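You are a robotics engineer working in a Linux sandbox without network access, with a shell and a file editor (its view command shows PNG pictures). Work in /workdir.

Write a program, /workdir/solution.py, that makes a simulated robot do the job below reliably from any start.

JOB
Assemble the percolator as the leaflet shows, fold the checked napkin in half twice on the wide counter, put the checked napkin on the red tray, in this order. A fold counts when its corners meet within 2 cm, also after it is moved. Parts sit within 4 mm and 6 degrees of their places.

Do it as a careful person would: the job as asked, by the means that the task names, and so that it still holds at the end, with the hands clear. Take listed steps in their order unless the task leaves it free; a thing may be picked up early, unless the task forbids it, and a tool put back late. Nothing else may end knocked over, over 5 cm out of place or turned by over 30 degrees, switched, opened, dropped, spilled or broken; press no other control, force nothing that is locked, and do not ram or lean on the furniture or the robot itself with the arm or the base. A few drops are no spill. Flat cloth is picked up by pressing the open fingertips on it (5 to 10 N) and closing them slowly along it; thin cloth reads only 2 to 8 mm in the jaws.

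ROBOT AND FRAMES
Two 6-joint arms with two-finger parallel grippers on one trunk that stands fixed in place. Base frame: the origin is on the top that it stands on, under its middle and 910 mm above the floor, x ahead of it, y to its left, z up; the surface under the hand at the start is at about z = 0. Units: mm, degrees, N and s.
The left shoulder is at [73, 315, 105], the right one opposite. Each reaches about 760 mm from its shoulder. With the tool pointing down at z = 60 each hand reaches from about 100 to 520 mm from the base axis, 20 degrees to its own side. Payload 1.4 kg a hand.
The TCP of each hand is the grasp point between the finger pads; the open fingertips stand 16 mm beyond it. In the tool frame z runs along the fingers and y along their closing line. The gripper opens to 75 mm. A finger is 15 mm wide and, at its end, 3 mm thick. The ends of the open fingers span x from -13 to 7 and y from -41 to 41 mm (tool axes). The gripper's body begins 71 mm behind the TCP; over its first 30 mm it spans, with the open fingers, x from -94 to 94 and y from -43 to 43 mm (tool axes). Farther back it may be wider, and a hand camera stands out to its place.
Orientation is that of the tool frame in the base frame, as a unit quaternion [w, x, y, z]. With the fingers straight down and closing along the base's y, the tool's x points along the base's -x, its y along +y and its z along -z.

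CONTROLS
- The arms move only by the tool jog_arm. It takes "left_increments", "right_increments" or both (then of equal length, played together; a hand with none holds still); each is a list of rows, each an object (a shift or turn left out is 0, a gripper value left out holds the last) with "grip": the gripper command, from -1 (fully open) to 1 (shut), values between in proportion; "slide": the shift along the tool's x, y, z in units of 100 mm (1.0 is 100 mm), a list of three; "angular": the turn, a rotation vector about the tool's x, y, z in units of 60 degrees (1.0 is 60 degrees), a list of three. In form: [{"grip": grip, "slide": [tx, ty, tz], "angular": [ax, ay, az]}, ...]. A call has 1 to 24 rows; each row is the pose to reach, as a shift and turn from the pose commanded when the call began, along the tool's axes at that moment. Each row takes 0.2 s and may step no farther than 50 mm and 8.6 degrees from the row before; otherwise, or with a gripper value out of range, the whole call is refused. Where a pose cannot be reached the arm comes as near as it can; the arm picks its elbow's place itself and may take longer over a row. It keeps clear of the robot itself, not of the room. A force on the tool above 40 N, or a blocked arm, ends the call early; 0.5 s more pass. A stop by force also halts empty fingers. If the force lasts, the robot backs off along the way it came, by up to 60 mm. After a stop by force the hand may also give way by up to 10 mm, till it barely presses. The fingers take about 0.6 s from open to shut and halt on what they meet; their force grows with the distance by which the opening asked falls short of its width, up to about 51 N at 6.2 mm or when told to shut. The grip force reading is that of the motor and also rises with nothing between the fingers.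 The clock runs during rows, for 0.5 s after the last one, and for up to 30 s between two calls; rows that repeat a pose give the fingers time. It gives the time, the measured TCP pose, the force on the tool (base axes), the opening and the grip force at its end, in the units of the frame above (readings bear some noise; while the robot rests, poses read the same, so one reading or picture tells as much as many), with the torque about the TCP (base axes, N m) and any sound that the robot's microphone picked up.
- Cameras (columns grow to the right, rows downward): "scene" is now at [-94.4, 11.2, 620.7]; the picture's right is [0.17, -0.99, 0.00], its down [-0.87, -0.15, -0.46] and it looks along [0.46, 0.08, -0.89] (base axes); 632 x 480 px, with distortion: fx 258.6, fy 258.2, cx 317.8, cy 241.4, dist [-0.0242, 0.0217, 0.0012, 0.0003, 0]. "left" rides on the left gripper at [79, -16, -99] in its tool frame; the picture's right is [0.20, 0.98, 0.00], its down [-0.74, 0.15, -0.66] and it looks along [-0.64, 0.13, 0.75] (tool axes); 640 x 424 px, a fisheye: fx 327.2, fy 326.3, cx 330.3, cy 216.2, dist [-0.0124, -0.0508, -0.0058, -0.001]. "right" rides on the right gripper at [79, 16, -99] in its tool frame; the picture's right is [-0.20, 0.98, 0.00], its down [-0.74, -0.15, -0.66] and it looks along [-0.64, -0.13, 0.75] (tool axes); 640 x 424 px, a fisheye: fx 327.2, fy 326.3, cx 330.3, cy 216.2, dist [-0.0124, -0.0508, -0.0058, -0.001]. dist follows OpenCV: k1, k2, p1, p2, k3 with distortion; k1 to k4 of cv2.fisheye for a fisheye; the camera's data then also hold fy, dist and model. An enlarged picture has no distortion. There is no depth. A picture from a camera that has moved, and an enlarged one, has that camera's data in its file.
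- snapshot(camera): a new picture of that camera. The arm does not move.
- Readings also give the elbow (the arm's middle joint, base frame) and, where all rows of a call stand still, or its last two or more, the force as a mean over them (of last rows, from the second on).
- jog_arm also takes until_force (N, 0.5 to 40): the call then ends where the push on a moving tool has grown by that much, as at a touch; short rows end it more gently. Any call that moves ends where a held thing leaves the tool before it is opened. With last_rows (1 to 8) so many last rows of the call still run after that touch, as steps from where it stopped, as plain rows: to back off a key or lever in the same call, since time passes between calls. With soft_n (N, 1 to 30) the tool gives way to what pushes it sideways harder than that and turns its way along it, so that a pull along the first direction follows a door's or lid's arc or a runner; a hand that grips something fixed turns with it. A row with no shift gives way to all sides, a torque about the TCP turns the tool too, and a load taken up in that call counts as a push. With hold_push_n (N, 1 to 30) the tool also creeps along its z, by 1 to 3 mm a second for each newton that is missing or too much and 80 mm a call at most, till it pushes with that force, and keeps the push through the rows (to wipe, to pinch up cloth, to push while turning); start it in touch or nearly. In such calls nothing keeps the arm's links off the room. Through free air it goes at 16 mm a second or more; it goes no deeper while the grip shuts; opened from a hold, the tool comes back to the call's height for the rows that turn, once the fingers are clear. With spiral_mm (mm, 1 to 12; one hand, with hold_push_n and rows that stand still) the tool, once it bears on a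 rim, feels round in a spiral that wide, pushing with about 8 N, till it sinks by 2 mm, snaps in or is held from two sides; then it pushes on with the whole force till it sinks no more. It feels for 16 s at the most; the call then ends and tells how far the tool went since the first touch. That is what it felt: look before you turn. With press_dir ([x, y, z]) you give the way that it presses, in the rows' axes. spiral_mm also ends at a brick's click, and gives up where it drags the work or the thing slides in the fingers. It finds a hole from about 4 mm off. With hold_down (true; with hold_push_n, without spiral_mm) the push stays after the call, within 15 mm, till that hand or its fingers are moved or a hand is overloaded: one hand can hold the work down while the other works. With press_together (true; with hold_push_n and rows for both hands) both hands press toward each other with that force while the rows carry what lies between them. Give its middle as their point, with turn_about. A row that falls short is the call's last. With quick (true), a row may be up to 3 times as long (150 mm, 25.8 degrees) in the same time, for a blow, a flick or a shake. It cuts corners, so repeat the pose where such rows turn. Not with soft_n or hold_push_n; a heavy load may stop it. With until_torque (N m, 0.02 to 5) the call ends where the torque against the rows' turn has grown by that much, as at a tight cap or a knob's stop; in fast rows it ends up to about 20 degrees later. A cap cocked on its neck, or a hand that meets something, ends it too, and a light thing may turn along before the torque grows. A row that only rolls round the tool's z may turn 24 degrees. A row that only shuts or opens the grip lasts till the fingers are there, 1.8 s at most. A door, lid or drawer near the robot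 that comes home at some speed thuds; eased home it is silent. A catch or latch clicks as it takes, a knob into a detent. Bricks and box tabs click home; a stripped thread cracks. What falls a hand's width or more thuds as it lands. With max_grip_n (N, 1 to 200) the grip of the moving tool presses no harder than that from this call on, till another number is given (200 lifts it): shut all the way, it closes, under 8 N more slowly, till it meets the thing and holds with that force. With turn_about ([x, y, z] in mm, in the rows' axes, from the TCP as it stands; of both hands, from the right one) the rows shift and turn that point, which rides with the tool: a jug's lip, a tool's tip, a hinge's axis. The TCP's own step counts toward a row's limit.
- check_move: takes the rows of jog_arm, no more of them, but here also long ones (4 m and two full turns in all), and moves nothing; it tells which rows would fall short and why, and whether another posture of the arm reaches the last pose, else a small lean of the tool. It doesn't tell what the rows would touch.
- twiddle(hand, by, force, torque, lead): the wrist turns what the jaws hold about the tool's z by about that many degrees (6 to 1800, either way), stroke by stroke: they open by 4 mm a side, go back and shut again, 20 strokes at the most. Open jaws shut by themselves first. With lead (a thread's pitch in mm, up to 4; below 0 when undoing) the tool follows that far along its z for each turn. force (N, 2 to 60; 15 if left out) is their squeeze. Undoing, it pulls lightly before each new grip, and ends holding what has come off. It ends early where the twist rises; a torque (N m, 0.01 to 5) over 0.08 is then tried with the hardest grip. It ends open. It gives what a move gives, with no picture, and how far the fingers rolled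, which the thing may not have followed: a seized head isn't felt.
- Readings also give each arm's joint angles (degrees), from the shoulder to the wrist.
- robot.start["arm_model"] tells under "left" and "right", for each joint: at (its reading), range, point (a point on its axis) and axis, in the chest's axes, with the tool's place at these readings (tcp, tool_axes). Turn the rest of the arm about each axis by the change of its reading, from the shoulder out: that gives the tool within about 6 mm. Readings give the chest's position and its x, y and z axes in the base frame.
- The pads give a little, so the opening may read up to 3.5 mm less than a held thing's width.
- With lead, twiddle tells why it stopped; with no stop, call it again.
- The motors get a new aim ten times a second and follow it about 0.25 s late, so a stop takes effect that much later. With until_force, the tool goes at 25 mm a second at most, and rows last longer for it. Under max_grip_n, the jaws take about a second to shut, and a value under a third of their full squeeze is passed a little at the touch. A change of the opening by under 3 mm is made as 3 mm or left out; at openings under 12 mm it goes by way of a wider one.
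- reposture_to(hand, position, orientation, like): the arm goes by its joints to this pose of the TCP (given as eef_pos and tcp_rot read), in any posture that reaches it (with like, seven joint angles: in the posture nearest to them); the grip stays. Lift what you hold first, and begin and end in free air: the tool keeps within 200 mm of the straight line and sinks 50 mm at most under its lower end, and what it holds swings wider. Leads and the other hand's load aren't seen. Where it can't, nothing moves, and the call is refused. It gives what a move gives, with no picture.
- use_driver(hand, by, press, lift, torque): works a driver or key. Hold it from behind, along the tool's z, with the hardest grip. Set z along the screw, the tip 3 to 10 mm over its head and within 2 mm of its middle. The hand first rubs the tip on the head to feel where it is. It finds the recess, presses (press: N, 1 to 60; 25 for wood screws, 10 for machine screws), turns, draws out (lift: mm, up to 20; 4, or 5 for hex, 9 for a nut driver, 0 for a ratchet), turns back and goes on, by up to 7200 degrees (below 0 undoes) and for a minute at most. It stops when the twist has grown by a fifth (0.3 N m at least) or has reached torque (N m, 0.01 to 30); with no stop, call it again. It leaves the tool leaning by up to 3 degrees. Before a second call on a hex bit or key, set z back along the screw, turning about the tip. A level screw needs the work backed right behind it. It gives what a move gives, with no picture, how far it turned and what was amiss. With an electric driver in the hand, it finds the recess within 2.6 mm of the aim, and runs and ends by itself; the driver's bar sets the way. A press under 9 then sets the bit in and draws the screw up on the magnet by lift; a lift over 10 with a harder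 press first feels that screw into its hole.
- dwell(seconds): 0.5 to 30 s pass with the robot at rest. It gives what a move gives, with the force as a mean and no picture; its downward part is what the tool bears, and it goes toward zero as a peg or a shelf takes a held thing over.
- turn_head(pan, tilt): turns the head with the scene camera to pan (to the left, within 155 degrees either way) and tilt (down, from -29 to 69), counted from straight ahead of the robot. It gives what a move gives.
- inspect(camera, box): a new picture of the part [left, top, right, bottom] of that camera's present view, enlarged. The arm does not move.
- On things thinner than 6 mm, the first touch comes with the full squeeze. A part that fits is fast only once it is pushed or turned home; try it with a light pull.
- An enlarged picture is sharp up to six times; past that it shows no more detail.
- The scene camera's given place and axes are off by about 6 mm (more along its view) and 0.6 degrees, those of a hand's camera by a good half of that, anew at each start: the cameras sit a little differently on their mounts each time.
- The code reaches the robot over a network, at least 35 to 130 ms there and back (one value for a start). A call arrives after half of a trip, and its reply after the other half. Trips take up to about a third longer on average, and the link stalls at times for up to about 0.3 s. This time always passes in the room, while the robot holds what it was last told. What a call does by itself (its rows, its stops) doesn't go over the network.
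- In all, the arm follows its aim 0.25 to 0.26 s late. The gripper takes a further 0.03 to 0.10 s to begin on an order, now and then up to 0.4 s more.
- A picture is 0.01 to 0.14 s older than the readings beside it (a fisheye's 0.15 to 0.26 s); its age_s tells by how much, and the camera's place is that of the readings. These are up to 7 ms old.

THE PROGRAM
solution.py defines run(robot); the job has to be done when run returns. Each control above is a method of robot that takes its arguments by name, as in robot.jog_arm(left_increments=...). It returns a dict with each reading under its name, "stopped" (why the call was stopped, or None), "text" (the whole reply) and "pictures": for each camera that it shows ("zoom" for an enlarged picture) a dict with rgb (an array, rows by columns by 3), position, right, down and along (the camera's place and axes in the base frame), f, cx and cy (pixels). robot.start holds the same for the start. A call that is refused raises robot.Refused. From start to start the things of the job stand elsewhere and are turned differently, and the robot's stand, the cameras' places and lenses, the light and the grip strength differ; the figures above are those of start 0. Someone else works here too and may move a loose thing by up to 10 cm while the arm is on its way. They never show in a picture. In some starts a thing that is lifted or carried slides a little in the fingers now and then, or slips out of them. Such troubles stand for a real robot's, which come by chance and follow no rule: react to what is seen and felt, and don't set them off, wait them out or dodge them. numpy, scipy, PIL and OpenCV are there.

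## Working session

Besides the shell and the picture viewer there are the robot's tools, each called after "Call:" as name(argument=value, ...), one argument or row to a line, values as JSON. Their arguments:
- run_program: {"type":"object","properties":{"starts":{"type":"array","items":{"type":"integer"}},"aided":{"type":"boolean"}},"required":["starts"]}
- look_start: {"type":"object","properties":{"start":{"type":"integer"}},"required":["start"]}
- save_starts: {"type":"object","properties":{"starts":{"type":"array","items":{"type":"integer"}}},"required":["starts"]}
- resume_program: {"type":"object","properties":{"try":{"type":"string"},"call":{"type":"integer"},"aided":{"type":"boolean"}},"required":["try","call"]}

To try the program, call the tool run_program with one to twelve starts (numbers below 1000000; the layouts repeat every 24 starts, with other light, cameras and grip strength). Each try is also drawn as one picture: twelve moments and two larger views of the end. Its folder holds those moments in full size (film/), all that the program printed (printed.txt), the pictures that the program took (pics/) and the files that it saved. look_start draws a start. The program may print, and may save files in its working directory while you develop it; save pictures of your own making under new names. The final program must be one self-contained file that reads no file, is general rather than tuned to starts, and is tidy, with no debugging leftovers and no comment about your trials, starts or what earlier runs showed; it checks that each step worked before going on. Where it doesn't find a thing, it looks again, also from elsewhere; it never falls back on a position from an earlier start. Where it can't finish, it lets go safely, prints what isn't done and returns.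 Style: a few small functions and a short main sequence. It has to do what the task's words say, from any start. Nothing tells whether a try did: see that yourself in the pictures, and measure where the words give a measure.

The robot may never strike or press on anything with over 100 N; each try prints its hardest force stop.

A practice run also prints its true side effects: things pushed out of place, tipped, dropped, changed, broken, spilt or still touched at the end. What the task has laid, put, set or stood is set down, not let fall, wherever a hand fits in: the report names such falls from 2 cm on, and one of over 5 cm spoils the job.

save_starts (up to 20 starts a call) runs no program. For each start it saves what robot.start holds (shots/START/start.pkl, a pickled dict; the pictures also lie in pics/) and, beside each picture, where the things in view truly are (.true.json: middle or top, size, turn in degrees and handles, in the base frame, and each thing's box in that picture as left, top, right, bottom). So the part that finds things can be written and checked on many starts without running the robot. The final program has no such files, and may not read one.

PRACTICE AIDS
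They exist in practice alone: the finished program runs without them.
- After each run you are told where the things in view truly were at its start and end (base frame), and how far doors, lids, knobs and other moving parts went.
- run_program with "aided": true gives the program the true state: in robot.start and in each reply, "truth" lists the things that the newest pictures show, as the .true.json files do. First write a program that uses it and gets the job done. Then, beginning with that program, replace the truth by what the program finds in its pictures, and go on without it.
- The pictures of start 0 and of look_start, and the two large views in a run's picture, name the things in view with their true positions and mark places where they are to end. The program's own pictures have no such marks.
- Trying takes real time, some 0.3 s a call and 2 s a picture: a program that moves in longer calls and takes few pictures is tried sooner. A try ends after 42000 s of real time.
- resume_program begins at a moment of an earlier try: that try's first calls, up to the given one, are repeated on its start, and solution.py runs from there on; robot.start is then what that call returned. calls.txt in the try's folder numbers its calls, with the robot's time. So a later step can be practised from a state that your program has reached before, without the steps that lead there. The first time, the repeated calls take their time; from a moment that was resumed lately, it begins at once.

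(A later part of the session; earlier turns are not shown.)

Call:
run_program(
  starts=[156,157,158,159,160,161,162,163,164,165,166,167],
  aided=true,
)

```text
start 156: the program ran to its end; ended at 317 s after 229 calls; force stops 0; side effects: none; picture: runs/174_start156/film.png
truly, at the start (base frame, mm): percolator middle [433.0, 56.0, 58.0], turned -111.0 degrees; pump stem middle [369.0, 349.0, 56.0], turned -7.0 degrees; coil spring middle [298.0, 301.0, 12.0], turned -7.0 degrees; coffee strainer middle [244.0, 371.0, 22.0], turned -7.0 degrees; spreader disc middle [228.0, 240.0, 10.0], turned -7.0 degrees; percolator lid middle [352.0, 232.0, 24.0], turned -7.0 degrees; checked napkin middle [359.0, -247.0, 0.0], its own corners [[177.0, -76.0, 1.0], [191.0, -419.0, 1.0], [532.0, -411.0, 1.0], [518.0, -68.0, 1.0]], 100% lying open; wide counter top [400.0, -30.0, 0.0], turned -90.0 degrees; red tray top [302.0, 297.0, 4.0], turned -7.0 degrees; red tray middle [302.0, 297.0, 6.0], turned -7.0 degrees; microwave door middle [481.0, -593.0, 144.0], turned to 0.0 degrees (shut 0.0, open 100.0); microwave time dial middle [236.0, -568.0, 149.0], turned to 0.0 degrees (shut 0.0, open 330.0); microwave stop button middle [258.0, -577.0, 47.0], slid to -0.0 (shut 0.0, open 2.0); microwave start button middle [214.0, -577.0, 47.0], slid to -0.0 (shut 0.0, open 2.0); splint basket middle [630.0, 580.0, 43.0], turned -180.0 degrees; percolator leaflet middle [723.0, 89.0, 133.0], turned -81.0 degrees
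truly, at the end (base frame, mm): percolator middle [433.0, 56.0, 58.0], turned -111.0 degrees; pump stem middle [369.0, 349.0, 56.0], turned -7.0 degrees; coil spring middle [298.0, 301.0, 12.0], turned -7.0 degrees; coffee strainer middle [244.0, 371.0, 22.0], turned -7.0 degrees; spreader disc middle [228.0, 240.0, 10.0], turned -7.0 degrees; percolator lid middle [352.0, 232.0, 24.0], turned -7.0 degrees; checked napkin middle [340.0, -257.0, 5.0], its own corners [[271.0, -339.0, 8.0], [272.0, -337.0, 1.0], [266.0, -336.0, 1.0], [267.0, -339.0, 11.0]], 27% lying open; wide counter top [400.0, -30.0, 0.0], turned -90.0 degrees; red tray top [302.0, 297.0, 4.0], turned -7.0 degrees; microwave time dial middle [236.0, -568.0, 149.0], turned to 0.0 degrees (shut 0.0, open 330.0); red tray middle [302.0, 297.0, 6.0], turned -7.0 degrees; microwave door middle [481.0, -593.0, 144.0], turned to 0.0 degrees (shut 0.0, open 100.0); microwave stop button middle [258.0, -577.0, 47.0], slid to -0.0 (shut 0.0, open 2.0); microwave start button middle [214.0, -577.0, 47.0], slid to -0.0 (shut 0.0, open 2.0)
truly, parts that move: microwave door turns from 0 (shut) to 100 (open) degrees: 0 at the start, 0 to 0 on the way, 0 at the end; microwave time dial turns from 0 (shut) to 330 (open) degrees: 0 at the start, 0 to 0 on the way, 0 at the end; microwave stop button slides from 0 (shut) to 2 (open) mm: -0 at the start, -0 to -0 on the way, -0 at the end; microwave start button slides from 0 (shut) to 2 (open) mm: -0 at the start, -0 to -0 on the way, -0 at the end; microwave turntable turns from 0 (shut) to 90 (open) degrees: 0 at the start, 0 to 0 on the way, 0 at the end; toaster cancel button slides from 0 (shut) to 2 (open) mm: -0 at the start, -0 to -0 on the way, -0 at the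 end; toaster browning dial turns from 0 (shut) to 250 (open) degrees: 100 at the start, 100 to 100 on the way, 100 at the end; toaster lever slides from 0 (shut) to 76 (open) mm: -0 at the start, -0 to -0 on the way, -0 at the end

start 157: the program ran to its end; ended at 264 s after 202 calls; force stops 0; side effects: none; picture: runs/174_start157/film.png
truly, at the start (base frame, mm): percolator middle [338.0, 90.0, 58.0], turned 171.0 degrees; pump stem middle [395.0, 305.0, 56.0], turned -78.0 degrees; coil spring middle [327.0, 356.0, 12.0], turned -78.0 degrees; coffee strainer middle [375.0, 429.0, 22.0], turned -78.0 degrees; spreader disc middle [245.0, 402.0, 10.0], turned -78.0 degrees; percolator lid middle [279.0, 283.0, 24.0], turned -78.0 degrees; checked napkin middle [426.0, -171.0, 0.0], its own corners [[266.0, 22.0, 1.0], [237.0, -320.0, 1.0], [577.0, -355.0, 1.0], [606.0, -14.0, 1.0]], 100% lying open; wide counter top [400.0, 70.0, 0.0], turned -90.0 degrees; red tray top [324.0, 351.0, 4.0], turned -78.0 degrees; microwave door middle [481.0, -493.0, 144.0], turned to 0.0 degrees (shut 0.0, open 100.0); red tray middle [324.0, 351.0, 6.0], turned -78.0 degrees; microwave time dial middle [236.0, -468.0, 149.0], turned to 0.0 degrees (shut 0.0, open 330.0); microwave stop button middle [258.0, -477.0, 47.0], slid to -0.0 (shut 0.0, open 2.0); microwave start button middle [214.0, -477.0, 47.0], slid to -0.0 (shut 0.0, open 2.0); orange t-shirt middle [195.0, 794.0, 2.0], its own corners (two of the hem, then the upper outer ends) [[362.0, 1025.0, 2.0], [29.0, 1025.0, 2.0], [-57.0, 679.0, 3.0], [447.0, 679.0, 3.0]], the middle of its top edge [195.0, 591.0, 2.0], 100% lying open; microwave turntable middle [472.0, -663.0, 49.0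], turned to 0.0 degrees (shut 0.0, open 90.0)
truly, at the end (base frame, mm): percolator middle [338.0, 90.0, 58.0], turned 171.0 degrees; pump stem middle [395.0, 305.0, 56.0], turned -78.0 degrees; coil spring middle [327.0, 356.0, 12.0], turned -78.0 degrees; coffee strainer middle [375.0, 429.0, 22.0], turned -78.0 degrees; spreader disc middle [245.0, 402.0, 10.0], turned -78.0 degrees; percolator lid middle [279.0, 283.0, 24.0], turned -78.0 degrees; checked napkin middle [356.0, -166.0, 5.0], its own corners [[269.0, -232.0, 4.0], [269.0, -228.0, 1.0], [260.0, -218.0, 2.0], [270.0, -233.0, 11.0]], 27% lying open; red tray top [324.0, 351.0, 4.0], turned -78.0 degrees; microwave time dial middle [236.0, -468.0, 149.0], turned to 0.0 degrees (shut 0.0, open 330.0); microwave door middle [481.0, -493.0, 144.0], turned to 0.0 degrees (shut 0.0, open 100.0); microwave stop button middle [258.0, -477.0, 47.0], slid to -0.0 (shut 0.0, open 2.0); red tray middle [324.0, 351.0, 6.0], turned -78.0 degrees; microwave start button middle [214.0, -477.0, 47.0], slid to -0.0 (shut 0.0, open 2.0); glass dish middle [425.0, -678.0, 296.0], turned 180.0 degrees; percolator leaflet middle [655.0, 279.0, 133.0], turned -92.0 degrees
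truly, parts that move: microwave door turns from 0 (shut) to 100 (open) degrees: 0 at the start, 0 to 0 on the way, 0 at the end; microwave time dial turns from 0 (shut) to 330 (open) degrees: 0 at the start, 0 to 0 on the way, 0 at the end; microwave stop button slides from 0 (shut) to 2 (open) mm: -0 at the start, -0 to -0 on the way, -0 at the end; microwave start button slides from 0 (shut) to 2 (open) mm: -0 at the start, -0 to -0 on the way, -0 at the end; microwave turntable turns from 0 (shut) to 90 (open) degrees: 0 at the start, 0 to 0 on the way, 0 at the end; toaster cancel button slides from 0 (shut) to 2 (open) mm: -0 at the start, -0 to -0 on the way, -0 at the end; toaster browning dial turns from 0 (shut) to 250 (open) degrees: 100 at the start, 100 to 100 on the way, 100 at the end; toaster lever slides from 0 (shut) to 76 (open) mm: -0 at the start, -0 to -0 on the way, -0 at the end

start 158: the program ran to its end; ended at 327 s after 255 calls; force stops 0; side effects: none; picture: runs/174_start158/film.png
truly, at the start (base frame, mm): percolator middle [438.0, 12.0, 58.0], turned 94.0 degrees; pump stem middle [498.0, 330.0, 56.0], turned 14.0 degrees; coil spring middle [449.0, 260.0, 12.0], turned 14.0 degrees; coffee strainer middle [374.0, 305.0, 22.0], turned 14.0 degrees; spreader disc middle [406.0, 177.0, 10.0], turned 14.0 degrees; percolator lid middle [524.0, 215.0, 24.0], turned 14.0 degrees; checked napkin middle [421.0, -301.0, 0.0], its own corners [[258.0, -111.0, 1.0], [235.0, -453.0, 1.0], [575.0, -483.0, 1.0], [599.0, -141.0, 1.0]], 100% lying open; wide counter top [400.0, -30.0, 0.0], turned -90.0 degrees; red tray top [454.0, 257.0, 4.0], turned 14.0 degrees; red tray middle [454.0, 257.0, 6.0], turned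 14.0 degrees; microwave door middle [481.0, -593.0, 144.0], turned to 0.0 degrees (shut 0.0, open 100.0); microwave time dial middle [236.0, -568.0, 149.0], turned to 0.0 degrees (shut 0.0, open 330.0); microwave stop button middle [258.0, -577.0, 47.0], slid to -0.0 (shut 0.0, open 2.0); microwave start button middle [214.0, -577.0, 47.0], slid to -0.0 (shut 0.0, open 2.0); splint basket middle [630.0, 580.0, 43.0], turned -180.0 degrees; percolator leaflet middle [737.0, -13.0, 133.0], turned -90.0 degrees
truly, at the end (base frame, mm): percolator middle [438.0, 12.0, 58.0], turned 94.0 degrees; pump stem middle [498.0, 330.0, 56.0], turned 14.0 degrees; coil spring middle [449.0, 260.0, 12.0], turned 14.0 degrees; coffee strainer middle [374.0, 305.0, 22.0], turned 14.0 degrees; spreader disc middle [406.0, 177.0, 10.0], turned 14.0 degrees; percolator lid middle [524.0, 215.0, 24.0], turned 14.0 degrees; checked napkin middle [341.0, -262.0, 4.0], its own corners [[267.0, -338.0, 4.0], [268.0, -343.0, 1.0], [262.0, -336.0, 2.0], [267.0, -339.0, 11.0]], 27% lying open; wide counter top [400.0, -30.0, 0.0], turned -90.0 degrees; red tray top [454.0, 257.0, 4.0], turned 14.0 degrees; microwave time dial middle [236.0, -568.0, 149.0], turned to 0.0 degrees (shut 0.0, open 330.0); microwave door middle [481.0, -593.0, 144.0], turned to 0.0 degrees (shut 0.0, open 100.0); red tray middle [454.0, 257.0, 6.0], turned 14.0 degrees; microwave stop button middle [258.0, -577.0, 47.0], slid to -0.0 (shut 0.0, open 2.0); microwave start button middle [214.0, -577.0, 47.0], slid to -0.0 (shut 0.0, open 2.0)
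truly, parts that move: microwave door turns from 0 (shut) to 100 (open) degrees: 0 at the start, 0 to 0 on the way, 0 at the end; microwave time dial turns from 0 (shut) to 330 (open) degrees: 0 at the start, 0 to 0 on the way, 0 at the end; microwave stop button slides from 0 (shut) to 2 (open) mm: -0 at the start, -0 to -0 on the way, -0 at the end; microwave start button slides from 0 (shut) to 2 (open) mm: -0 at the start, -0 to -0 on the way, -0 at the end; toaster cancel button slides from 0 (shut) to 2 (open) mm: -0 at the start, -0 to -0 on the way, -0 at the end; toaster browning dial turns from 0 (shut) to 250 (open) degrees: 100 at the start, 100 to 100 on the way, 100 at the end; microwave turntable turns from 0 (shut) to 90 (open) degrees: 0 at the start, 0 to 0 on the way, 0 at the end

start 159: the program ran to its end; ended at 310 s after 245 calls; force stops 0; side effects: none; picture: runs/174_start159/film.png
truly, at the start (base frame, mm): percolator middle [431.0, 76.0, 58.0], turned 178.0 degrees; pump stem middle [247.0, 307.0, 56.0], turned -166.0 degrees; coil spring middle [296.0, 377.0, 12.0], turned -166.0 degrees; coffee strainer middle [371.0, 331.0, 22.0], turned -166.0 degrees; spreader disc middle [340.0, 459.0, 10.0], turned -166.0 degrees; percolator lid middle [222.0, 422.0, 24.0], turned -166.0 degrees; checked napkin middle [406.0, -187.0, 0.0], its own corners [[267.0, 22.0, 1.0], [203.0, -315.0, 1.0], [537.0, -386.0, 1.0], [602.0, -49.0, 1.0]], 100% lying open; wide counter top [400.0, 70.0, 0.0], turned -90.0 degrees; red tray top [292.0, 380.0, 4.0], turned -166.0 degrees; red tray middle [292.0, 380.0, 6.0], turned -166.0 degrees; microwave door middle [481.0, -493.0, 144.0], turned to 0.0 degrees (shut 0.0, open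 100.0); microwave time dial middle [236.0, -468.0, 149.0], turned to 0.0 degrees (shut 0.0, open 330.0); microwave stop button middle [258.0, -477.0, 47.0], slid to -0.0 (shut 0.0, open 2.0); microwave start button middle [214.0, -477.0, 47.0], slid to -0.0 (shut 0.0, open 2.0); orange t-shirt middle [195.0, 794.0, 2.0], its own corners (two of the hem, then the upper outer ends) [[362.0, 1025.0, 2.0], [29.0, 1025.0, 2.0], [-57.0, 679.0, 3.0], [447.0, 679.0, 3.0]], the middle of its top edge [195.0, 591.0, 2.0], 100% lying open; microwave turntable middle [472.0, -663.0, 49.0], turned to 0.0 degrees (shut 0.0, open 90.0)
truly, at the end (base frame, mm): percolator middle [431.0, 76.0, 58.0], turned 178.0 degrees; pump stem middle [247.0, 307.0, 56.0], turned -166.0 degrees; coil spring middle [296.0, 377.0, 12.0], turned -166.0 degrees; coffee strainer middle [371.0, 331.0, 22.0], turned -166.0 degrees; spreader disc middle [340.0, 459.0, 10.0], turned -166.0 degrees; percolator lid middle [222.0, 422.0, 24.0], turned -166.0 degrees; checked napkin middle [326.0, -203.0, 4.0], its own corners [[252.0, -276.0, 5.0], [238.0, -275.0, 1.0], [234.0, -273.0, 1.0], [237.0, -273.0, 2.0]], 28% lying open; wide counter top [400.0, 70.0, 0.0], turned -90.0 degrees; red tray top [292.0, 380.0, 4.0], turned -166.0 degrees; microwave time dial middle [236.0, -468.0, 149.0], turned to 0.0 degrees (shut 0.0, open 330.0); microwave door middle [481.0, -493.0, 144.0], turned to 0.0 degrees (shut 0.0, open 100.0); microwave stop button middle [258.0, -477.0, 47.0], slid to -0.0 (shut 0.0, open 2.0); red tray middle [292.0, 380.0, 6.0], turned -166.0 degrees; microwave start button middle [214.0, -477.0, 47.0], slid to -0.0 (shut 0.0, open 2.0); glass dish middle [425.0, -678.0, 296.0],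 turned 180.0 degrees
truly, parts that move: microwave door turns from 0 (shut) to 100 (open) degrees: 0 at the start, 0 to 0 on the way, 0 at the end; microwave time dial turns from 0 (shut) to 330 (open) degrees: 0 at the start, 0 to 0 on the way, 0 at the end; microwave stop button slides from 0 (shut) to 2 (open) mm: -0 at the start, -0 to -0 on the way, -0 at the end; microwave start button slides from 0 (shut) to 2 (open) mm: -0 at the start, -0 to -0 on the way, -0 at the end; microwave turntable turns from 0 (shut) to 90 (open) degrees: 0 at the start, 0 to 0 on the way, 0 at the end; toaster cancel button slides from 0 (shut) to 2 (open) mm: -0 at the start, -0 to -0 on the way, -0 at the end; toaster browning dial turns from 0 (shut) to 250 (open) degrees: 100 at the start, 100 to 100 on the way, 100 at the end; toaster lever slides from 0 (shut) to 76 (open) mm: -0 at the start, -0 to -0 on the way, -0 at the end

start 160: the program ran to its end; ended at 295 s after 226 calls; force stops 0; side effects: none; picture: runs/174_start160/film.png
truly, at the start (base frame, mm): percolator middle [419.0, 35.0, 58.0], turned -173.0 degrees; pump stem middle [414.0, 209.0, 56.0], turned -82.0 degrees; coil spring middle [350.0, 265.0, 12.0], turned -82.0 degrees; coffee strainer middle [403.0, 335.0, 22.0], turned -82.0 degrees; spreader disc middle [272.0, 317.0, 10.0], turned -82.0 degrees; percolator lid middle [296.0, 195.0, 24.0], turned -82.0 degrees; checked napkin middle [323.0, -234.0, 0.0], its own corners [[143.0, -59.0, 1.0], [152.0, -402.0, 1.0], [494.0, -401.0, 1.0], [485.0, -58.0, 1.0]], 100% lying open; wide counter top [350.0, -30.0, 0.0], turned -90.0 degrees; red tray top [346.0, 261.0, 4.0], turned -82.0 degrees; red tray middle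 [346.0, 261.0, 6.0], turned -82.0 degrees; microwave door middle [431.0, -593.0, 144.0], turned to 0.0 degrees (shut 0.0, open 100.0); percolator leaflet middle [646.0, 113.0, 133.0], turned -83.0 degrees; microwave time dial middle [186.0, -568.0, 149.0], turned to 0.0 degrees (shut 0.0, open 330.0); microwave stop button middle [208.0, -577.0, 47.0], slid to -0.0 (shut 0.0, open 2.0); splint basket middle [580.0, 580.0, 43.0], turned -180.0 degrees; microwave start button middle [164.0, -577.0, 47.0], slid to -0.0 (shut 0.0, open 2.0)
truly, at the end (base frame, mm): percolator middle [419.0, 35.0, 58.0], turned -173.0 degrees; pump stem middle [414.0, 209.0, 56.0], turned -82.0 degrees; coil spring middle [350.0, 265.0, 12.0], turned -82.0 degrees; coffee strainer middle [403.0, 335.0, 22.0], turned -82.0 degrees; spreader disc middle [272.0, 317.0, 10.0], turned -82.0 degrees; percolator lid middle [296.0, 195.0, 24.0], turned -82.0 degrees; checked napkin middle [351.0, -266.0, 4.0], its own corners [[269.0, -340.0, 2.0], [272.0, -339.0, 1.0], [266.0, -335.0, 1.0], [260.0, -343.0, 1.0]], 27% lying open; wide counter top [350.0, -30.0, 0.0], turned -90.0 degrees; red tray top [346.0, 261.0, 4.0], turned -82.0 degrees; microwave time dial middle [186.0, -568.0, 149.0], turned to 0.0 degrees (shut 0.0, open 330.0); red tray middle [346.0, 261.0, 6.0], turned -82.0 degrees; microwave door middle [431.0, -593.0, 144.0], turned to 0.0 degrees (shut 0.0, open 100.0); microwave stop button middle [208.0, -577.0, 47.0], slid to -0.0 (shut 0.0, open 2.0)
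truly, parts that move: microwave door turns from 0 (shut) to 100 (open) degrees: 0 at the start, 0 to 0 on the way, 0 at the end; microwave time dial turns from 0 (shut) to 330 (open) degrees: 0 at the start, 0 to 0 on the way, 0 at the end; microwave stop button slides from 0 (shut) to 2 (open) mm: -0 at the start, -0 to -0 on the way, -0 at the end; microwave start button slides from 0 (shut) to 2 (open) mm: -0 at the start, -0 to -0 on the way, -0 at the end; microwave turntable turns from 0 (shut) to 90 (open) degrees: 0 at the start, 0 to 0 on the way, 0 at the end; toaster cancel button slides from 0 (shut) to 2 (open) mm: -0 at the start, -0 to -0 on the way, -0 at the end; back bar stool seat turns from -90 (shut) to 90 (open) degrees: 0 at the start, 0 to 0 on the way, 0 at the end

start 161: the program ran to its end; ended at 330 s after 265 calls; force stops 0; side effects: none; picture: runs/174_start161/film.png
truly, at the start (base frame, mm): percolator middle [354.0, 130.0, 58.0], turned -171.0 degrees; pump stem middle [406.0, 272.0, 56.0], turned -91.0 degrees; coil spring middle [351.0, 337.0, 12.0], turned -91.0 degrees; coffee strainer middle [414.0, 398.0, 22.0], turned -91.0 degrees; spreader disc middle [282.0, 400.0, 10.0], turned -91.0 degrees; percolator lid middle [288.0, 276.0, 24.0], turned -91.0 degrees; checked napkin middle [415.0, -180.0, 0.0], its own corners [[209.0, -39.0, 1.0], [275.0, -375.0, 1.0], [612.0, -316.0, 1.0], [545.0, 21.0, 1.0]], 100% lying open; wide counter top [400.0, 70.0, 0.0], turned -90.0 degrees; red tray top [347.0, 333.0, 4.0], turned -91.0 degrees; red tray middle [347.0, 333.0, 6.0], turned -91.0 degrees; microwave door middle [481.0, -493.0, 144.0], turned to 0.0 degrees (shut 0.0, open 100.0); microwave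 time dial middle [236.0, -468.0, 149.0], turned to 0.0 degrees (shut 0.0, open 330.0); microwave stop button middle [258.0, -477.0, 47.0], slid to -0.0 (shut 0.0, open 2.0); microwave start button middle [214.0, -477.0, 47.0], slid to -0.0 (shut 0.0, open 2.0); percolator leaflet middle [708.0, 161.0, 133.0], turned -84.0 degrees; microwave turntable middle [472.0, -663.0, 49.0], turned to 0.0 degrees (shut 0.0, open 90.0)
truly, at the end (base frame, mm): percolator middle [354.0, 130.0, 58.0], turned -171.0 degrees; pump stem middle [406.0, 272.0, 56.0], turned -91.0 degrees; coil spring middle [351.0, 337.0, 12.0], turned -91.0 degrees; coffee strainer middle [414.0, 398.0, 22.0], turned -91.0 degrees; spreader disc middle [282.0, 400.0, 10.0], turned -91.0 degrees; percolator lid middle [288.0, 276.0, 24.0], turned -91.0 degrees; checked napkin middle [341.0, -155.0, 4.0], its own corners [[272.0, -239.0, 12.0], [286.0, -248.0, 1.0], [278.0, -242.0, 2.0], [271.0, -238.0, 11.0]], 26% lying open; wide counter top [400.0, 70.0, 0.0], turned -90.0 degrees; red tray top [347.0, 333.0, 4.0], turned -91.0 degrees; microwave time dial middle [236.0, -468.0, 149.0], turned to 0.0 degrees (shut 0.0, open 330.0); microwave door middle [481.0, -493.0, 144.0], turned to 0.0 degrees (shut 0.0, open 100.0); red tray middle [347.0, 333.0, 6.0], turned -91.0 degrees; microwave stop button middle [258.0, -477.0, 47.0], slid to -0.0 (shut 0.0, open 2.0); microwave start button middle [214.0, -477.0, 47.0], slid to -0.0 (shut 0.0, open 2.0); glass dish middle [425.0, -678.0, 296.0], turned 180.0 degrees
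truly, parts that move: microwave door turns from 0 (shut) to 100 (open) degrees: 0 at the start, 0 to 0 on the way, 0 at the end; microwave time dial turns from 0 (shut) to 330 (open) degrees: 0 at the start, 0 to 0 on the way, 0 at the end; microwave stop button slides from 0 (shut) to 2 (open) mm: -0 at the start, -0 to -0 on the way, -0 at the end; microwave start button slides from 0 (shut) to 2 (open) mm: -0 at the start, -0 to -0 on the way, -0 at the end; microwave turntable turns from 0 (shut) to 90 (open) degrees: 0 at the start, 0 to 0 on the way, 0 at the end; toaster cancel button slides from 0 (shut) to 2 (open) mm: -0 at the start, -0 to -0 on the way, -0 at the end; toaster browning dial turns from 0 (shut) to 250 (open) degrees: 100 at the start, 100 to 100 on the way, 100 at the end; toaster lever slides from 0 (shut) to 76 (open) mm: -0 at the start, -0 to -0 on the way, -0 at the end

start 162: the program ran to its end; ended at 379 s after 294 calls; force stops 0; side effects: none; picture: runs/174_start162/film.png
truly, at the start (base frame, mm): percolator middle [439.0, 66.0, 58.0], turned 9.0 degrees; pump stem middle [260.0, 223.0, 56.0], turned -161.0 degrees; coil spring middle [303.0, 296.0, 12.0], turned -161.0 degrees; coffee strainer middle [381.0, 257.0, 22.0], turned -161.0 degrees; spreader disc middle [339.0, 382.0, 10.0], turned -161.0 degrees; percolator lid middle [224.0, 335.0, 24.0], turned -161.0 degrees; checked napkin middle [376.0, -256.0, 0.0], its own corners [[175.0, -107.0, 1.0], [229.0, -446.0, 1.0], [568.0, -398.0, 1.0], [513.0, -60.0, 1.0]], 100% lying open; wide counter top [400.0, 20.0, 0.0], turned -90.0 degrees; red tray top [297.0, 299.0, 4.0], turned -161.0 degrees; red tray middle [297.0, 299.0, 6.0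], turned -161.0 degrees; microwave door middle [481.0, -543.0, 144.0], turned to 0.0 degrees (shut 0.0, open 100.0); microwave time dial middle [236.0, -518.0, 149.0], turned to 0.0 degrees (shut 0.0, open 330.0); microwave stop button middle [258.0, -527.0, 47.0], slid to -0.0 (shut 0.0, open 2.0); percolator leaflet middle [680.0, 210.0, 133.0], turned -99.0 degrees; microwave start button middle [214.0, -527.0, 47.0], slid to -0.0 (shut 0.0, open 2.0); splint basket middle [630.0, 630.0, 43.0], turned -180.0 degrees
truly, at the end (base frame, mm): percolator middle [439.0, 66.0, 58.0], turned 9.0 degrees; pump stem middle [260.0, 223.0, 56.0], turned -161.0 degrees; coil spring middle [303.0, 296.0, 12.0], turned -161.0 degrees; coffee strainer middle [381.0, 257.0, 22.0], turned -161.0 degrees; spreader disc middle [339.0, 382.0, 10.0], turned -161.0 degrees; percolator lid middle [224.0, 335.0, 24.0], turned -161.0 degrees; checked napkin middle [340.0, -220.0, 4.0], its own corners [[287.0, -306.0, 6.0], [280.0, -308.0, 1.0], [273.0, -307.0, 2.0], [286.0, -310.0, 10.0]], 28% lying open; wide counter top [400.0, 20.0, 0.0], turned -90.0 degrees; red tray top [297.0, 299.0, 4.0], turned -161.0 degrees; microwave time dial middle [236.0, -518.0, 149.0], turned to 0.0 degrees (shut 0.0, open 330.0); microwave door middle [481.0, -543.0, 144.0], turned to 0.0 degrees (shut 0.0, open 100.0); red tray middle [297.0, 299.0, 6.0], turned -161.0 degrees; microwave stop button middle [258.0, -527.0, 47.0], slid to -0.0 (shut 0.0, open 2.0); microwave start button middle [214.0, -527.0, 47.0], slid to -0.0 (shut 0.0, open 2.0); glass dish middle [425.0, -728.0, 296.0], turned 180.0 degrees
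truly, parts that move: microwave door turns from 0 (shut) to 100 (open) degrees: 0 at the start, 0 to 0 on the way, 0 at the end; microwave time dial turns from 0 (shut) to 330 (open) degrees: 0 at the start, 0 to 0 on the way, 0 at the end; microwave stop button slides from 0 (shut) to 2 (open) mm: -0 at the start, -0 to -0 on the way, -0 at the end; microwave start button slides from 0 (shut) to 2 (open) mm: -0 at the start, -0 to -0 on the way, -0 at the end; microwave turntable turns from 0 (shut) to 90 (open) degrees: 0 at the start, 0 to 0 on the way, 0 at the end; toaster cancel button slides from 0 (shut) to 2 (open) mm: -0 at the start, -0 to -0 on the way, -0 at the end; toaster browning dial turns from 0 (shut) to 250 (open) degrees: 100 at the start, 100 to 100 on the way, 100 at the end

start 163: the program ran to its end; ended at 326 s after 238 calls; force stops 0; side effects: none; picture: runs/174_start163/film.png
truly, at the start (base frame, mm): percolator middle [388.0, 103.0, 58.0], turned 166.0 degrees; pump stem middle [425.0, 286.0, 56.0], turned -82.0 degrees; coil spring middle [360.0, 342.0, 12.0], turned -82.0 degrees; coffee strainer middle [413.0, 412.0, 22.0], turned -82.0 degrees; spreader disc middle [282.0, 393.0, 10.0], turned -82.0 degrees; percolator lid middle [308.0, 271.0, 24.0], turned -82.0 degrees; checked napkin middle [341.0, -131.0, 0.0], its own corners [[161.0, 43.0, 1.0], [171.0, -301.0, 1.0], [512.0, -297.0, 1.0], [503.0, 46.0, 1.0]], 100% lying open; wide counter top [400.0, 70.0, 0.0], turned -90.0 degrees; red tray top [357.0, 337.0, 4.0], turned -82.0 degrees; red tray middle [357.0, 337.0, 6.0], turned -82.0 degrees; microwave door middle [481.0, -493.0, 144.0], turned to 0.0 degrees (shut 0.0, open 100.0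); microwave time dial middle [236.0, -468.0, 149.0], turned to 0.0 degrees (shut 0.0, open 330.0); microwave stop button middle [258.0, -477.0, 47.0], slid to -0.0 (shut 0.0, open 2.0); percolator leaflet middle [654.0, 266.0, 133.0], turned -99.0 degrees; microwave start button middle [214.0, -477.0, 47.0], slid to -0.0 (shut 0.0, open 2.0); microwave turntable middle [472.0, -663.0, 49.0], turned to 0.0 degrees (shut 0.0, open 90.0)
truly, at the end (base frame, mm): percolator middle [388.0, 103.0, 58.0], turned 166.0 degrees; pump stem middle [425.0, 286.0, 56.0], turned -82.0 degrees; coil spring middle [360.0, 342.0, 12.0], turned -82.0 degrees; coffee strainer middle [413.0, 412.0, 22.0], turned -82.0 degrees; spreader disc middle [282.0, 393.0, 10.0], turned -82.0 degrees; percolator lid middle [308.0, 271.0, 24.0], turned -82.0 degrees; checked napkin middle [351.0, -181.0, 4.0], its own corners [[294.0, -283.0, 7.0], [296.0, -272.0, 1.0], [289.0, -267.0, 1.0], [294.0, -270.0, 12.0]], 27% lying open; red tray top [357.0, 337.0, 4.0], turned -82.0 degrees; microwave time dial middle [236.0, -468.0, 149.0], turned to 0.0 degrees (shut 0.0, open 330.0); microwave door middle [481.0, -493.0, 144.0], turned to 0.0 degrees (shut 0.0, open 100.0); microwave stop button middle [258.0, -477.0, 47.0], slid to -0.0 (shut 0.0, open 2.0); red tray middle [357.0, 337.0, 6.0], turned -82.0 degrees; microwave start button middle [214.0, -477.0, 47.0], slid to -0.0 (shut 0.0, open 2.0); glass dish middle [425.0, -678.0, 296.0], turned 180.0 degrees; percolator leaflet middle [654.0, 266.0, 133.0], turned -99.0 degrees
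truly, parts that move: microwave door turns from 0 (shut) to 100 (open) degrees: 0 at the start, 0 to 0 on the way, 0 at the end; microwave time dial turns from 0 (shut) to 330 (open) degrees: 0 at the start, 0 to 0 on the way, 0 at the end; microwave stop button slides from 0 (shut) to 2 (open) mm: -0 at the start, -0 to -0 on the way, -0 at the end; microwave start button slides from 0 (shut) to 2 (open) mm: -0 at the start, -0 to -0 on the way, -0 at the end; microwave turntable turns from 0 (shut) to 90 (open) degrees: 0 at the start, 0 to 0 on the way, 0 at the end; toaster cancel button slides from 0 (shut) to 2 (open) mm: -0 at the start, -0 to -0 on the way, -0 at the end; toaster browning dial turns from 0 (shut) to 250 (open) degrees: 100 at the start, 100 to 100 on the way, 100 at the end

start 164: the program ran to its end; ended at 373 s after 275 calls; force stops 0; side effects: none; picture: runs/174_start164/film.png
truly, at the start (base frame, mm): percolator middle [371.0, 115.0, 58.0], turned -5.0 degrees; pump stem middle [443.0, 285.0, 56.0], turned -95.0 degrees; coil spring middle [392.0, 354.0, 12.0], turned -95.0 degrees; coffee strainer middle [459.0, 410.0, 22.0], turned -95.0 degrees; spreader disc middle [328.0, 421.0, 10.0], turned -95.0 degrees; percolator lid middle [325.0, 297.0, 24.0], turned -95.0 degrees; checked napkin middle [362.0, -205.0, 0.0], its own corners [[216.0, -2.0, 1.0], [164.0, -341.0, 1.0], [500.0, -399.0, 1.0], [553.0, -60.0, 1.0]], 100% lying open; wide counter top [400.0, 70.0, 0.0], turned -90.0 degrees; red tray top [388.0, 350.0, 4.0], turned -95.0 degrees; red tray middle [388.0, 350.0, 6.0], turned -95.0 degrees; microwave door middle [481.0, -493.0, 144.0], turned to 0.0 degrees (shut 0.0, open 100.0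); microwave time dial middle [236.0, -468.0, 149.0], turned to 0.0 degrees (shut 0.0, open 330.0); microwave stop button middle [258.0, -477.0, 47.0], slid to -0.0 (shut 0.0, open 2.0); microwave start button middle [214.0, -477.0, 47.0], slid to -0.0 (shut 0.0, open 2.0); percolator leaflet middle [692.0, 249.0, 133.0], turned -83.0 degrees; microwave turntable middle [472.0, -663.0, 49.0], turned to 0.0 degrees (shut 0.0, open 90.0)
truly, at the end (base frame, mm): percolator middle [371.0, 115.0, 58.0], turned -5.0 degrees; pump stem middle [443.0, 285.0, 56.0], turned -95.0 degrees; coil spring middle [392.0, 354.0, 12.0], turned -95.0 degrees; coffee strainer middle [459.0, 410.0, 22.0], turned -95.0 degrees; spreader disc middle [328.0, 421.0, 10.0], turned -95.0 degrees; percolator lid middle [325.0, 297.0, 24.0], turned -95.0 degrees; checked napkin middle [337.0, -236.0, 4.0], its own corners [[258.0, -302.0, 19.0], [258.0, -306.0, 1.0], [254.0, -304.0, 1.0], [254.0, -301.0, 12.0]], 27% lying open; wide counter top [400.0, 70.0, 0.0], turned -90.0 degrees; red tray top [388.0, 350.0, 4.0], turned -95.0 degrees; microwave time dial middle [236.0, -468.0, 149.0], turned to 0.0 degrees (shut 0.0, open 330.0); microwave door middle [481.0, -493.0, 144.0], turned to 0.0 degrees (shut 0.0, open 100.0); microwave stop button middle [258.0, -477.0, 47.0], slid to -0.0 (shut 0.0, open 2.0); microwave start button middle [214.0, -477.0, 47.0], slid to -0.0 (shut 0.0, open 2.0); red tray middle [388.0, 350.0, 6.0], turned -95.0 degrees; glass dish middle [425.0, -678.0, 296.0], turned 180.0 degrees
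truly, parts that move: microwave door turns from 0 (shut) to 100 (open) degrees: 0 at the start, 0 to 0 on the way, 0 at the end; microwave time dial turns from 0 (shut) to 330 (open) degrees: 0 at the start, 0 to 0 on the way, 0 at the end; microwave stop button slides from 0 (shut) to 2 (open) mm: -0 at the start, -0 to -0 on the way, -0 at the end; microwave start button slides from 0 (shut) to 2 (open) mm: -0 at the start, -0 to -0 on the way, -0 at the end; microwave turntable turns from 0 (shut) to 90 (open) degrees: 0 at the start, 0 to 0 on the way, 0 at the end; toaster cancel button slides from 0 (shut) to 2 (open) mm: -0 at the start, -0 to -0 on the way, -0 at the end; toaster lever slides from 0 (shut) to 76 (open) mm: -0 at the start, -0 to -0 on the way, -0 at the end; toaster browning dial turns from 0 (shut) to 250 (open) degrees: 100 at the start, 100 to 100 on the way, 100 at the end

start 165: the program ran to its end; ended at 322 s after 242 calls; force stops 0; side effects: none; picture: runs/174_start165/film.png
truly, at the start (base frame, mm): percolator middle [325.0, 61.0, 58.0], turned -16.0 degrees; pump stem middle [387.0, 220.0, 56.0], turned -103.0 degrees; coil spring middle [347.0, 295.0, 12.0], turned -103.0 degrees; coffee strainer middle [421.0, 341.0, 22.0], turned -103.0 degrees; spreader disc middle [293.0, 371.0, 10.0], turned -103.0 degrees; percolator lid middle [273.0, 248.0, 24.0], turned -103.0 degrees; checked napkin middle [341.0, -267.0, 0.0], its own corners [[171.0, -83.0, 1.0], [161.0, -426.0, 1.0], [502.0, -443.0, 1.0], [512.0, -100.0, 1.0]], 100% lying open; wide counter top [400.0, -30.0, 0.0], turned -90.0 degrees; red tray top [342.0, 292.0, 4.0], turned -103.0 degrees; red tray middle [342.0, 292.0, 6.0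], turned -103.0 degrees; microwave door middle [481.0, -593.0, 144.0], turned to 0.0 degrees (shut 0.0, open 100.0); microwave time dial middle [236.0, -568.0, 149.0], turned to 0.0 degrees (shut 0.0, open 330.0); microwave stop button middle [258.0, -577.0, 47.0], slid to -0.0 (shut 0.0, open 2.0); microwave start button middle [214.0, -577.0, 47.0], slid to -0.0 (shut 0.0, open 2.0); percolator leaflet middle [683.0, 84.0, 133.0], turned -89.0 degrees; splint basket middle [630.0, 580.0, 43.0], turned -180.0 degrees
truly, at the end (base frame, mm): percolator middle [325.0, 61.0, 58.0], turned -16.0 degrees; pump stem middle [387.0, 220.0, 56.0], turned -103.0 degrees; coil spring middle [347.0, 295.0, 12.0], turned -103.0 degrees; coffee strainer middle [421.0, 341.0, 22.0], turned -103.0 degrees; spreader disc middle [293.0, 371.0, 10.0], turned -103.0 degrees; percolator lid middle [273.0, 248.0, 24.0], turned -103.0 degrees; checked napkin middle [346.0, -235.0, 5.0], its own corners [[275.0, -314.0, 4.0], [278.0, -322.0, 1.0], [273.0, -319.0, 1.0], [272.0, -312.0, 11.0]], 26% lying open; wide counter top [400.0, -30.0, 0.0], turned -90.0 degrees; red tray top [342.0, 292.0, 4.0], turned -103.0 degrees; microwave time dial middle [236.0, -568.0, 149.0], turned to 0.0 degrees (shut 0.0, open 330.0); red tray middle [342.0, 292.0, 6.0], turned -103.0 degrees; microwave door middle [481.0, -593.0, 144.0], turned to 0.0 degrees (shut 0.0, open 100.0); microwave stop button middle [258.0, -577.0, 47.0], slid to -0.0 (shut 0.0, open 2.0); microwave start button middle [214.0, -577.0, 47.0], slid to -0.0 (shut 0.0, open 2.0)
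truly, parts that move: microwave door turns from 0 (shut) to 100 (open) degrees: 0 at the start, 0 to 0 on the way, 0 at the end; microwave time dial turns from 0 (shut) to 330 (open) degrees: 0 at the start, 0 to 0 on the way, 0 at the end; microwave stop button slides from 0 (shut) to 2 (open) mm: -0 at the start, -0 to -0 on the way, -0 at the end; microwave start button slides from 0 (shut) to 2 (open) mm: -0 at the start, -0 to -0 on the way, -0 at the end; toaster lever slides from 0 (shut) to 76 (open) mm: -0 at the start, -0 to -0 on the way, -0 at the end; microwave turntable turns from 0 (shut) to 90 (open) degrees: 0 at the start, 0 to 0 on the way, 0 at the end; toaster cancel button slides from 0 (shut) to 2 (open) mm: -0 at the start, -0 to -0 on the way, -0 at the end; toaster browning dial turns from 0 (shut) to 250 (open) degrees: 100 at the start, 100 to 100 on the way, 100 at the end

start 166: the program ran to its end; ended at 351 s after 279 calls; force stops 0; side effects: none; picture: runs/174_start166/film.png
truly, at the start (base frame, mm): percolator middle [402.0, 104.0, 58.0], turned -158.0 degrees; pump stem middle [337.0, 450.0, 56.0], turned 35.0 degrees; coil spring middle [316.0, 368.0, 12.0], turned 35.0 degrees; coffee strainer middle [230.0, 383.0, 22.0], turned 35.0 degrees; spreader disc middle [305.0, 275.0, 10.0], turned 35.0 degrees; percolator lid middle [403.0, 352.0, 24.0], turned 35.0 degrees; checked napkin middle [356.0, -162.0, 0.0], its own corners [[171.0, 7.0, 1.0], [190.0, -336.0, 1.0], [531.0, -324.0, 1.0], [513.0, 19.0, 1.0]], 100% lying open; wide counter top [400.0, 70.0, 0.0], turned -90.0 degrees; red tray top [322.0, 367.0, 4.0], turned 35.0 degrees; microwave door middle [481.0, -493.0, 144.0], turned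 to 0.0 degrees (shut 0.0, open 100.0); red tray middle [322.0, 367.0, 6.0], turned 35.0 degrees; microwave time dial middle [236.0, -468.0, 149.0], turned to 0.0 degrees (shut 0.0, open 330.0); microwave stop button middle [258.0, -477.0, 47.0], slid to -0.0 (shut 0.0, open 2.0); microwave start button middle [214.0, -477.0, 47.0], slid to -0.0 (shut 0.0, open 2.0); orange t-shirt middle [195.0, 794.0, 2.0], its own corners (two of the hem, then the upper outer ends) [[362.0, 1025.0, 2.0], [29.0, 1025.0, 2.0], [-57.0, 679.0, 3.0], [447.0, 679.0, 3.0]], the middle of its top edge [195.0, 591.0, 2.0], 100% lying open; microwave turntable middle [472.0, -663.0, 49.0], turned to 0.0 degrees (shut 0.0, open 90.0)
truly, at the end (base frame, mm): percolator middle [402.0, 104.0, 58.0], turned -158.0 degrees; pump stem middle [337.0, 450.0, 56.0], turned 35.0 degrees; coil spring middle [316.0, 368.0, 12.0], turned 35.0 degrees; coffee strainer middle [230.0, 383.0, 22.0], turned 35.0 degrees; spreader disc middle [305.0, 275.0, 10.0], turned 35.0 degrees; percolator lid middle [403.0, 352.0, 24.0], turned 35.0 degrees; checked napkin middle [308.0, -227.0, 7.0], its own corners [[220.0, -278.0, 16.0], [208.0, -284.0, 1.0], [205.0, -280.0, 2.0], [217.0, -273.0, 25.0]], 27% lying open; wide counter top [400.0, 70.0, 0.0], turned -90.0 degrees; red tray top [322.0, 367.0, 4.0], turned 35.0 degrees; microwave time dial middle [236.0, -468.0, 149.0], turned to 0.0 degrees (shut 0.0, open 330.0); microwave door middle [481.0, -493.0, 144.0], turned to 0.0 degrees (shut 0.0, open 100.0); red tray middle [322.0, 367.0, 6.0], turned 35.0 degrees; microwave stop button middle [258.0, -477.0, 47.0], slid to -0.0 (shut 0.0, open 2.0); microwave start button middle [214.0, -477.0, 47.0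], slid to -0.0 (shut 0.0, open 2.0); glass dish middle [425.0, -678.0, 296.0], turned 180.0 degrees
truly, parts that move: microwave door turns from 0 (shut) to 100 (open) degrees: 0 at the start, 0 to 0 on the way, 0 at the end; microwave time dial turns from 0 (shut) to 330 (open) degrees: 0 at the start, 0 to 0 on the way, 0 at the end; microwave stop button slides from 0 (shut) to 2 (open) mm: -0 at the start, -0 to -0 on the way, -0 at the end; microwave start button slides from 0 (shut) to 2 (open) mm: -0 at the start, -0 to -0 on the way, -0 at the end; microwave turntable turns from 0 (shut) to 90 (open) degrees: 0 at the start, 0 to 0 on the way, 0 at the end; toaster cancel button slides from 0 (shut) to 2 (open) mm: -0 at the start, -0 to -0 on the way, -0 at the end; toaster browning dial turns from 0 (shut) to 250 (open) degrees: 100 at the start, 100 to 100 on the way, 100 at the end; toaster lever slides from 0 (shut) to 76 (open) mm: -0 at the start, -0 to -0 on the way, -0 at the end

start 167: the program ran to its end; ended at 318 s after 253 calls; force stops 0; side effects: none; picture: runs/174_start167/film.png
truly, at the start (base frame, mm): percolator middle [350.0, 80.0, 58.0], turned 179.0 degrees; pump stem middle [251.0, 299.0, 56.0], turned 170.0 degrees; coil spring middle [323.0, 344.0, 12.0], turned 170.0 degrees; coffee strainer middle [374.0, 272.0, 22.0], turned 170.0 degrees; spreader disc middle [396.0, 403.0, 10.0], turned 170.0 degrees; percolator lid middle [272.0, 415.0, 24.0], turned 170.0 degrees; checked napkin middle [400.0, -146.0, 0.0], its own corners [[220.0, 28.0, 1.0], [229.0, -316.0, 1.0], [571.0, -312.0, 1.0], [562.0, 31.0, 1.0]], 100% lying open; wide counter top [400.0, 70.0, 0.0], turned -90.0 degrees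; red tray top [320.0, 348.0, 4.0], turned 170.0 degrees; red tray middle [320.0, 348.0, 6.0], turned 170.0 degrees; microwave door middle [481.0, -493.0, 144.0], turned to 0.0 degrees (shut 0.0, open 100.0); microwave time dial middle [236.0, -468.0, 149.0], turned to 0.0 degrees (shut 0.0, open 330.0); microwave stop button middle [258.0, -477.0, 47.0], slid to -0.0 (shut 0.0, open 2.0); microwave start button middle [214.0, -477.0, 47.0], slid to -0.0 (shut 0.0, open 2.0); percolator leaflet middle [717.0, 97.0, 133.0], turned -101.0 degrees; microwave turntable middle [472.0, -663.0, 49.0], turned to 0.0 degrees (shut 0.0, open 90.0)
truly, at the end (base frame, mm): percolator middle [350.0, 80.0, 58.0], turned 179.0 degrees; pump stem middle [251.0, 299.0, 56.0], turned 170.0 degrees; coil spring middle [323.0, 344.0, 12.0], turned 170.0 degrees; coffee strainer middle [374.0, 272.0, 22.0], turned 170.0 degrees; spreader disc middle [396.0, 403.0, 10.0], turned 170.0 degrees; percolator lid middle [272.0, 415.0, 24.0], turned 170.0 degrees; checked napkin middle [341.0, -211.0, 5.0], its own corners [[277.0, -307.0, 2.0], [286.0, -296.0, 1.0], [278.0, -293.0, 2.0], [267.0, -311.0, 1.0]], 28% lying open; wide counter top [400.0, 70.0, 0.0], turned -90.0 degrees; red tray top [320.0, 348.0, 4.0], turned 170.0 degrees; microwave time dial middle [236.0, -468.0, 149.0], turned to 0.0 degrees (shut 0.0, open 330.0); microwave door middle [481.0, -493.0, 144.0], turned to 0.0 degrees (shut 0.0, open 100.0); microwave stop button middle [258.0, -477.0, 47.0], slid to -0.0 (shut 0.0, open 2.0); glass dish middle [425.0, -678.0, 296.0], turned 180.0 degrees; microwave start button middle [214.0, -477.0, 47.0], slid to -0.0 (shut 0.0, open 2.0); red tray middle [320.0, 348.0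, 6.0], turned 170.0 degrees
truly, parts that move: microwave door turns from 0 (shut) to 100 (open) degrees: 0 at the start, 0 to 0 on the way, 0 at the end; microwave time dial turns from 0 (shut) to 330 (open) degrees: 0 at the start, 0 to 0 on the way, 0 at the end; microwave stop button slides from 0 (shut) to 2 (open) mm: -0 at the start, -0 to -0 on the way, -0 at the end; microwave start button slides from 0 (shut) to 2 (open) mm: -0 at the start, -0 to -0 on the way, -0 at the end; microwave turntable turns from 0 (shut) to 90 (open) degrees: 0 at the start, 0 to 0 on the way, 0 at the end; toaster cancel button slides from 0 (shut) to 2 (open) mm: -0 at the start, -0 to -0 on the way, -0 at the end; toaster lever slides from 0 (shut) to 76 (open) mm: -0 at the start, -0 to -0 on the way, -0 at the end; toaster browning dial turns from 0 (shut) to 250 (open) degrees: 100 at the start, 100 to 100 on the way, 100 at the end
```

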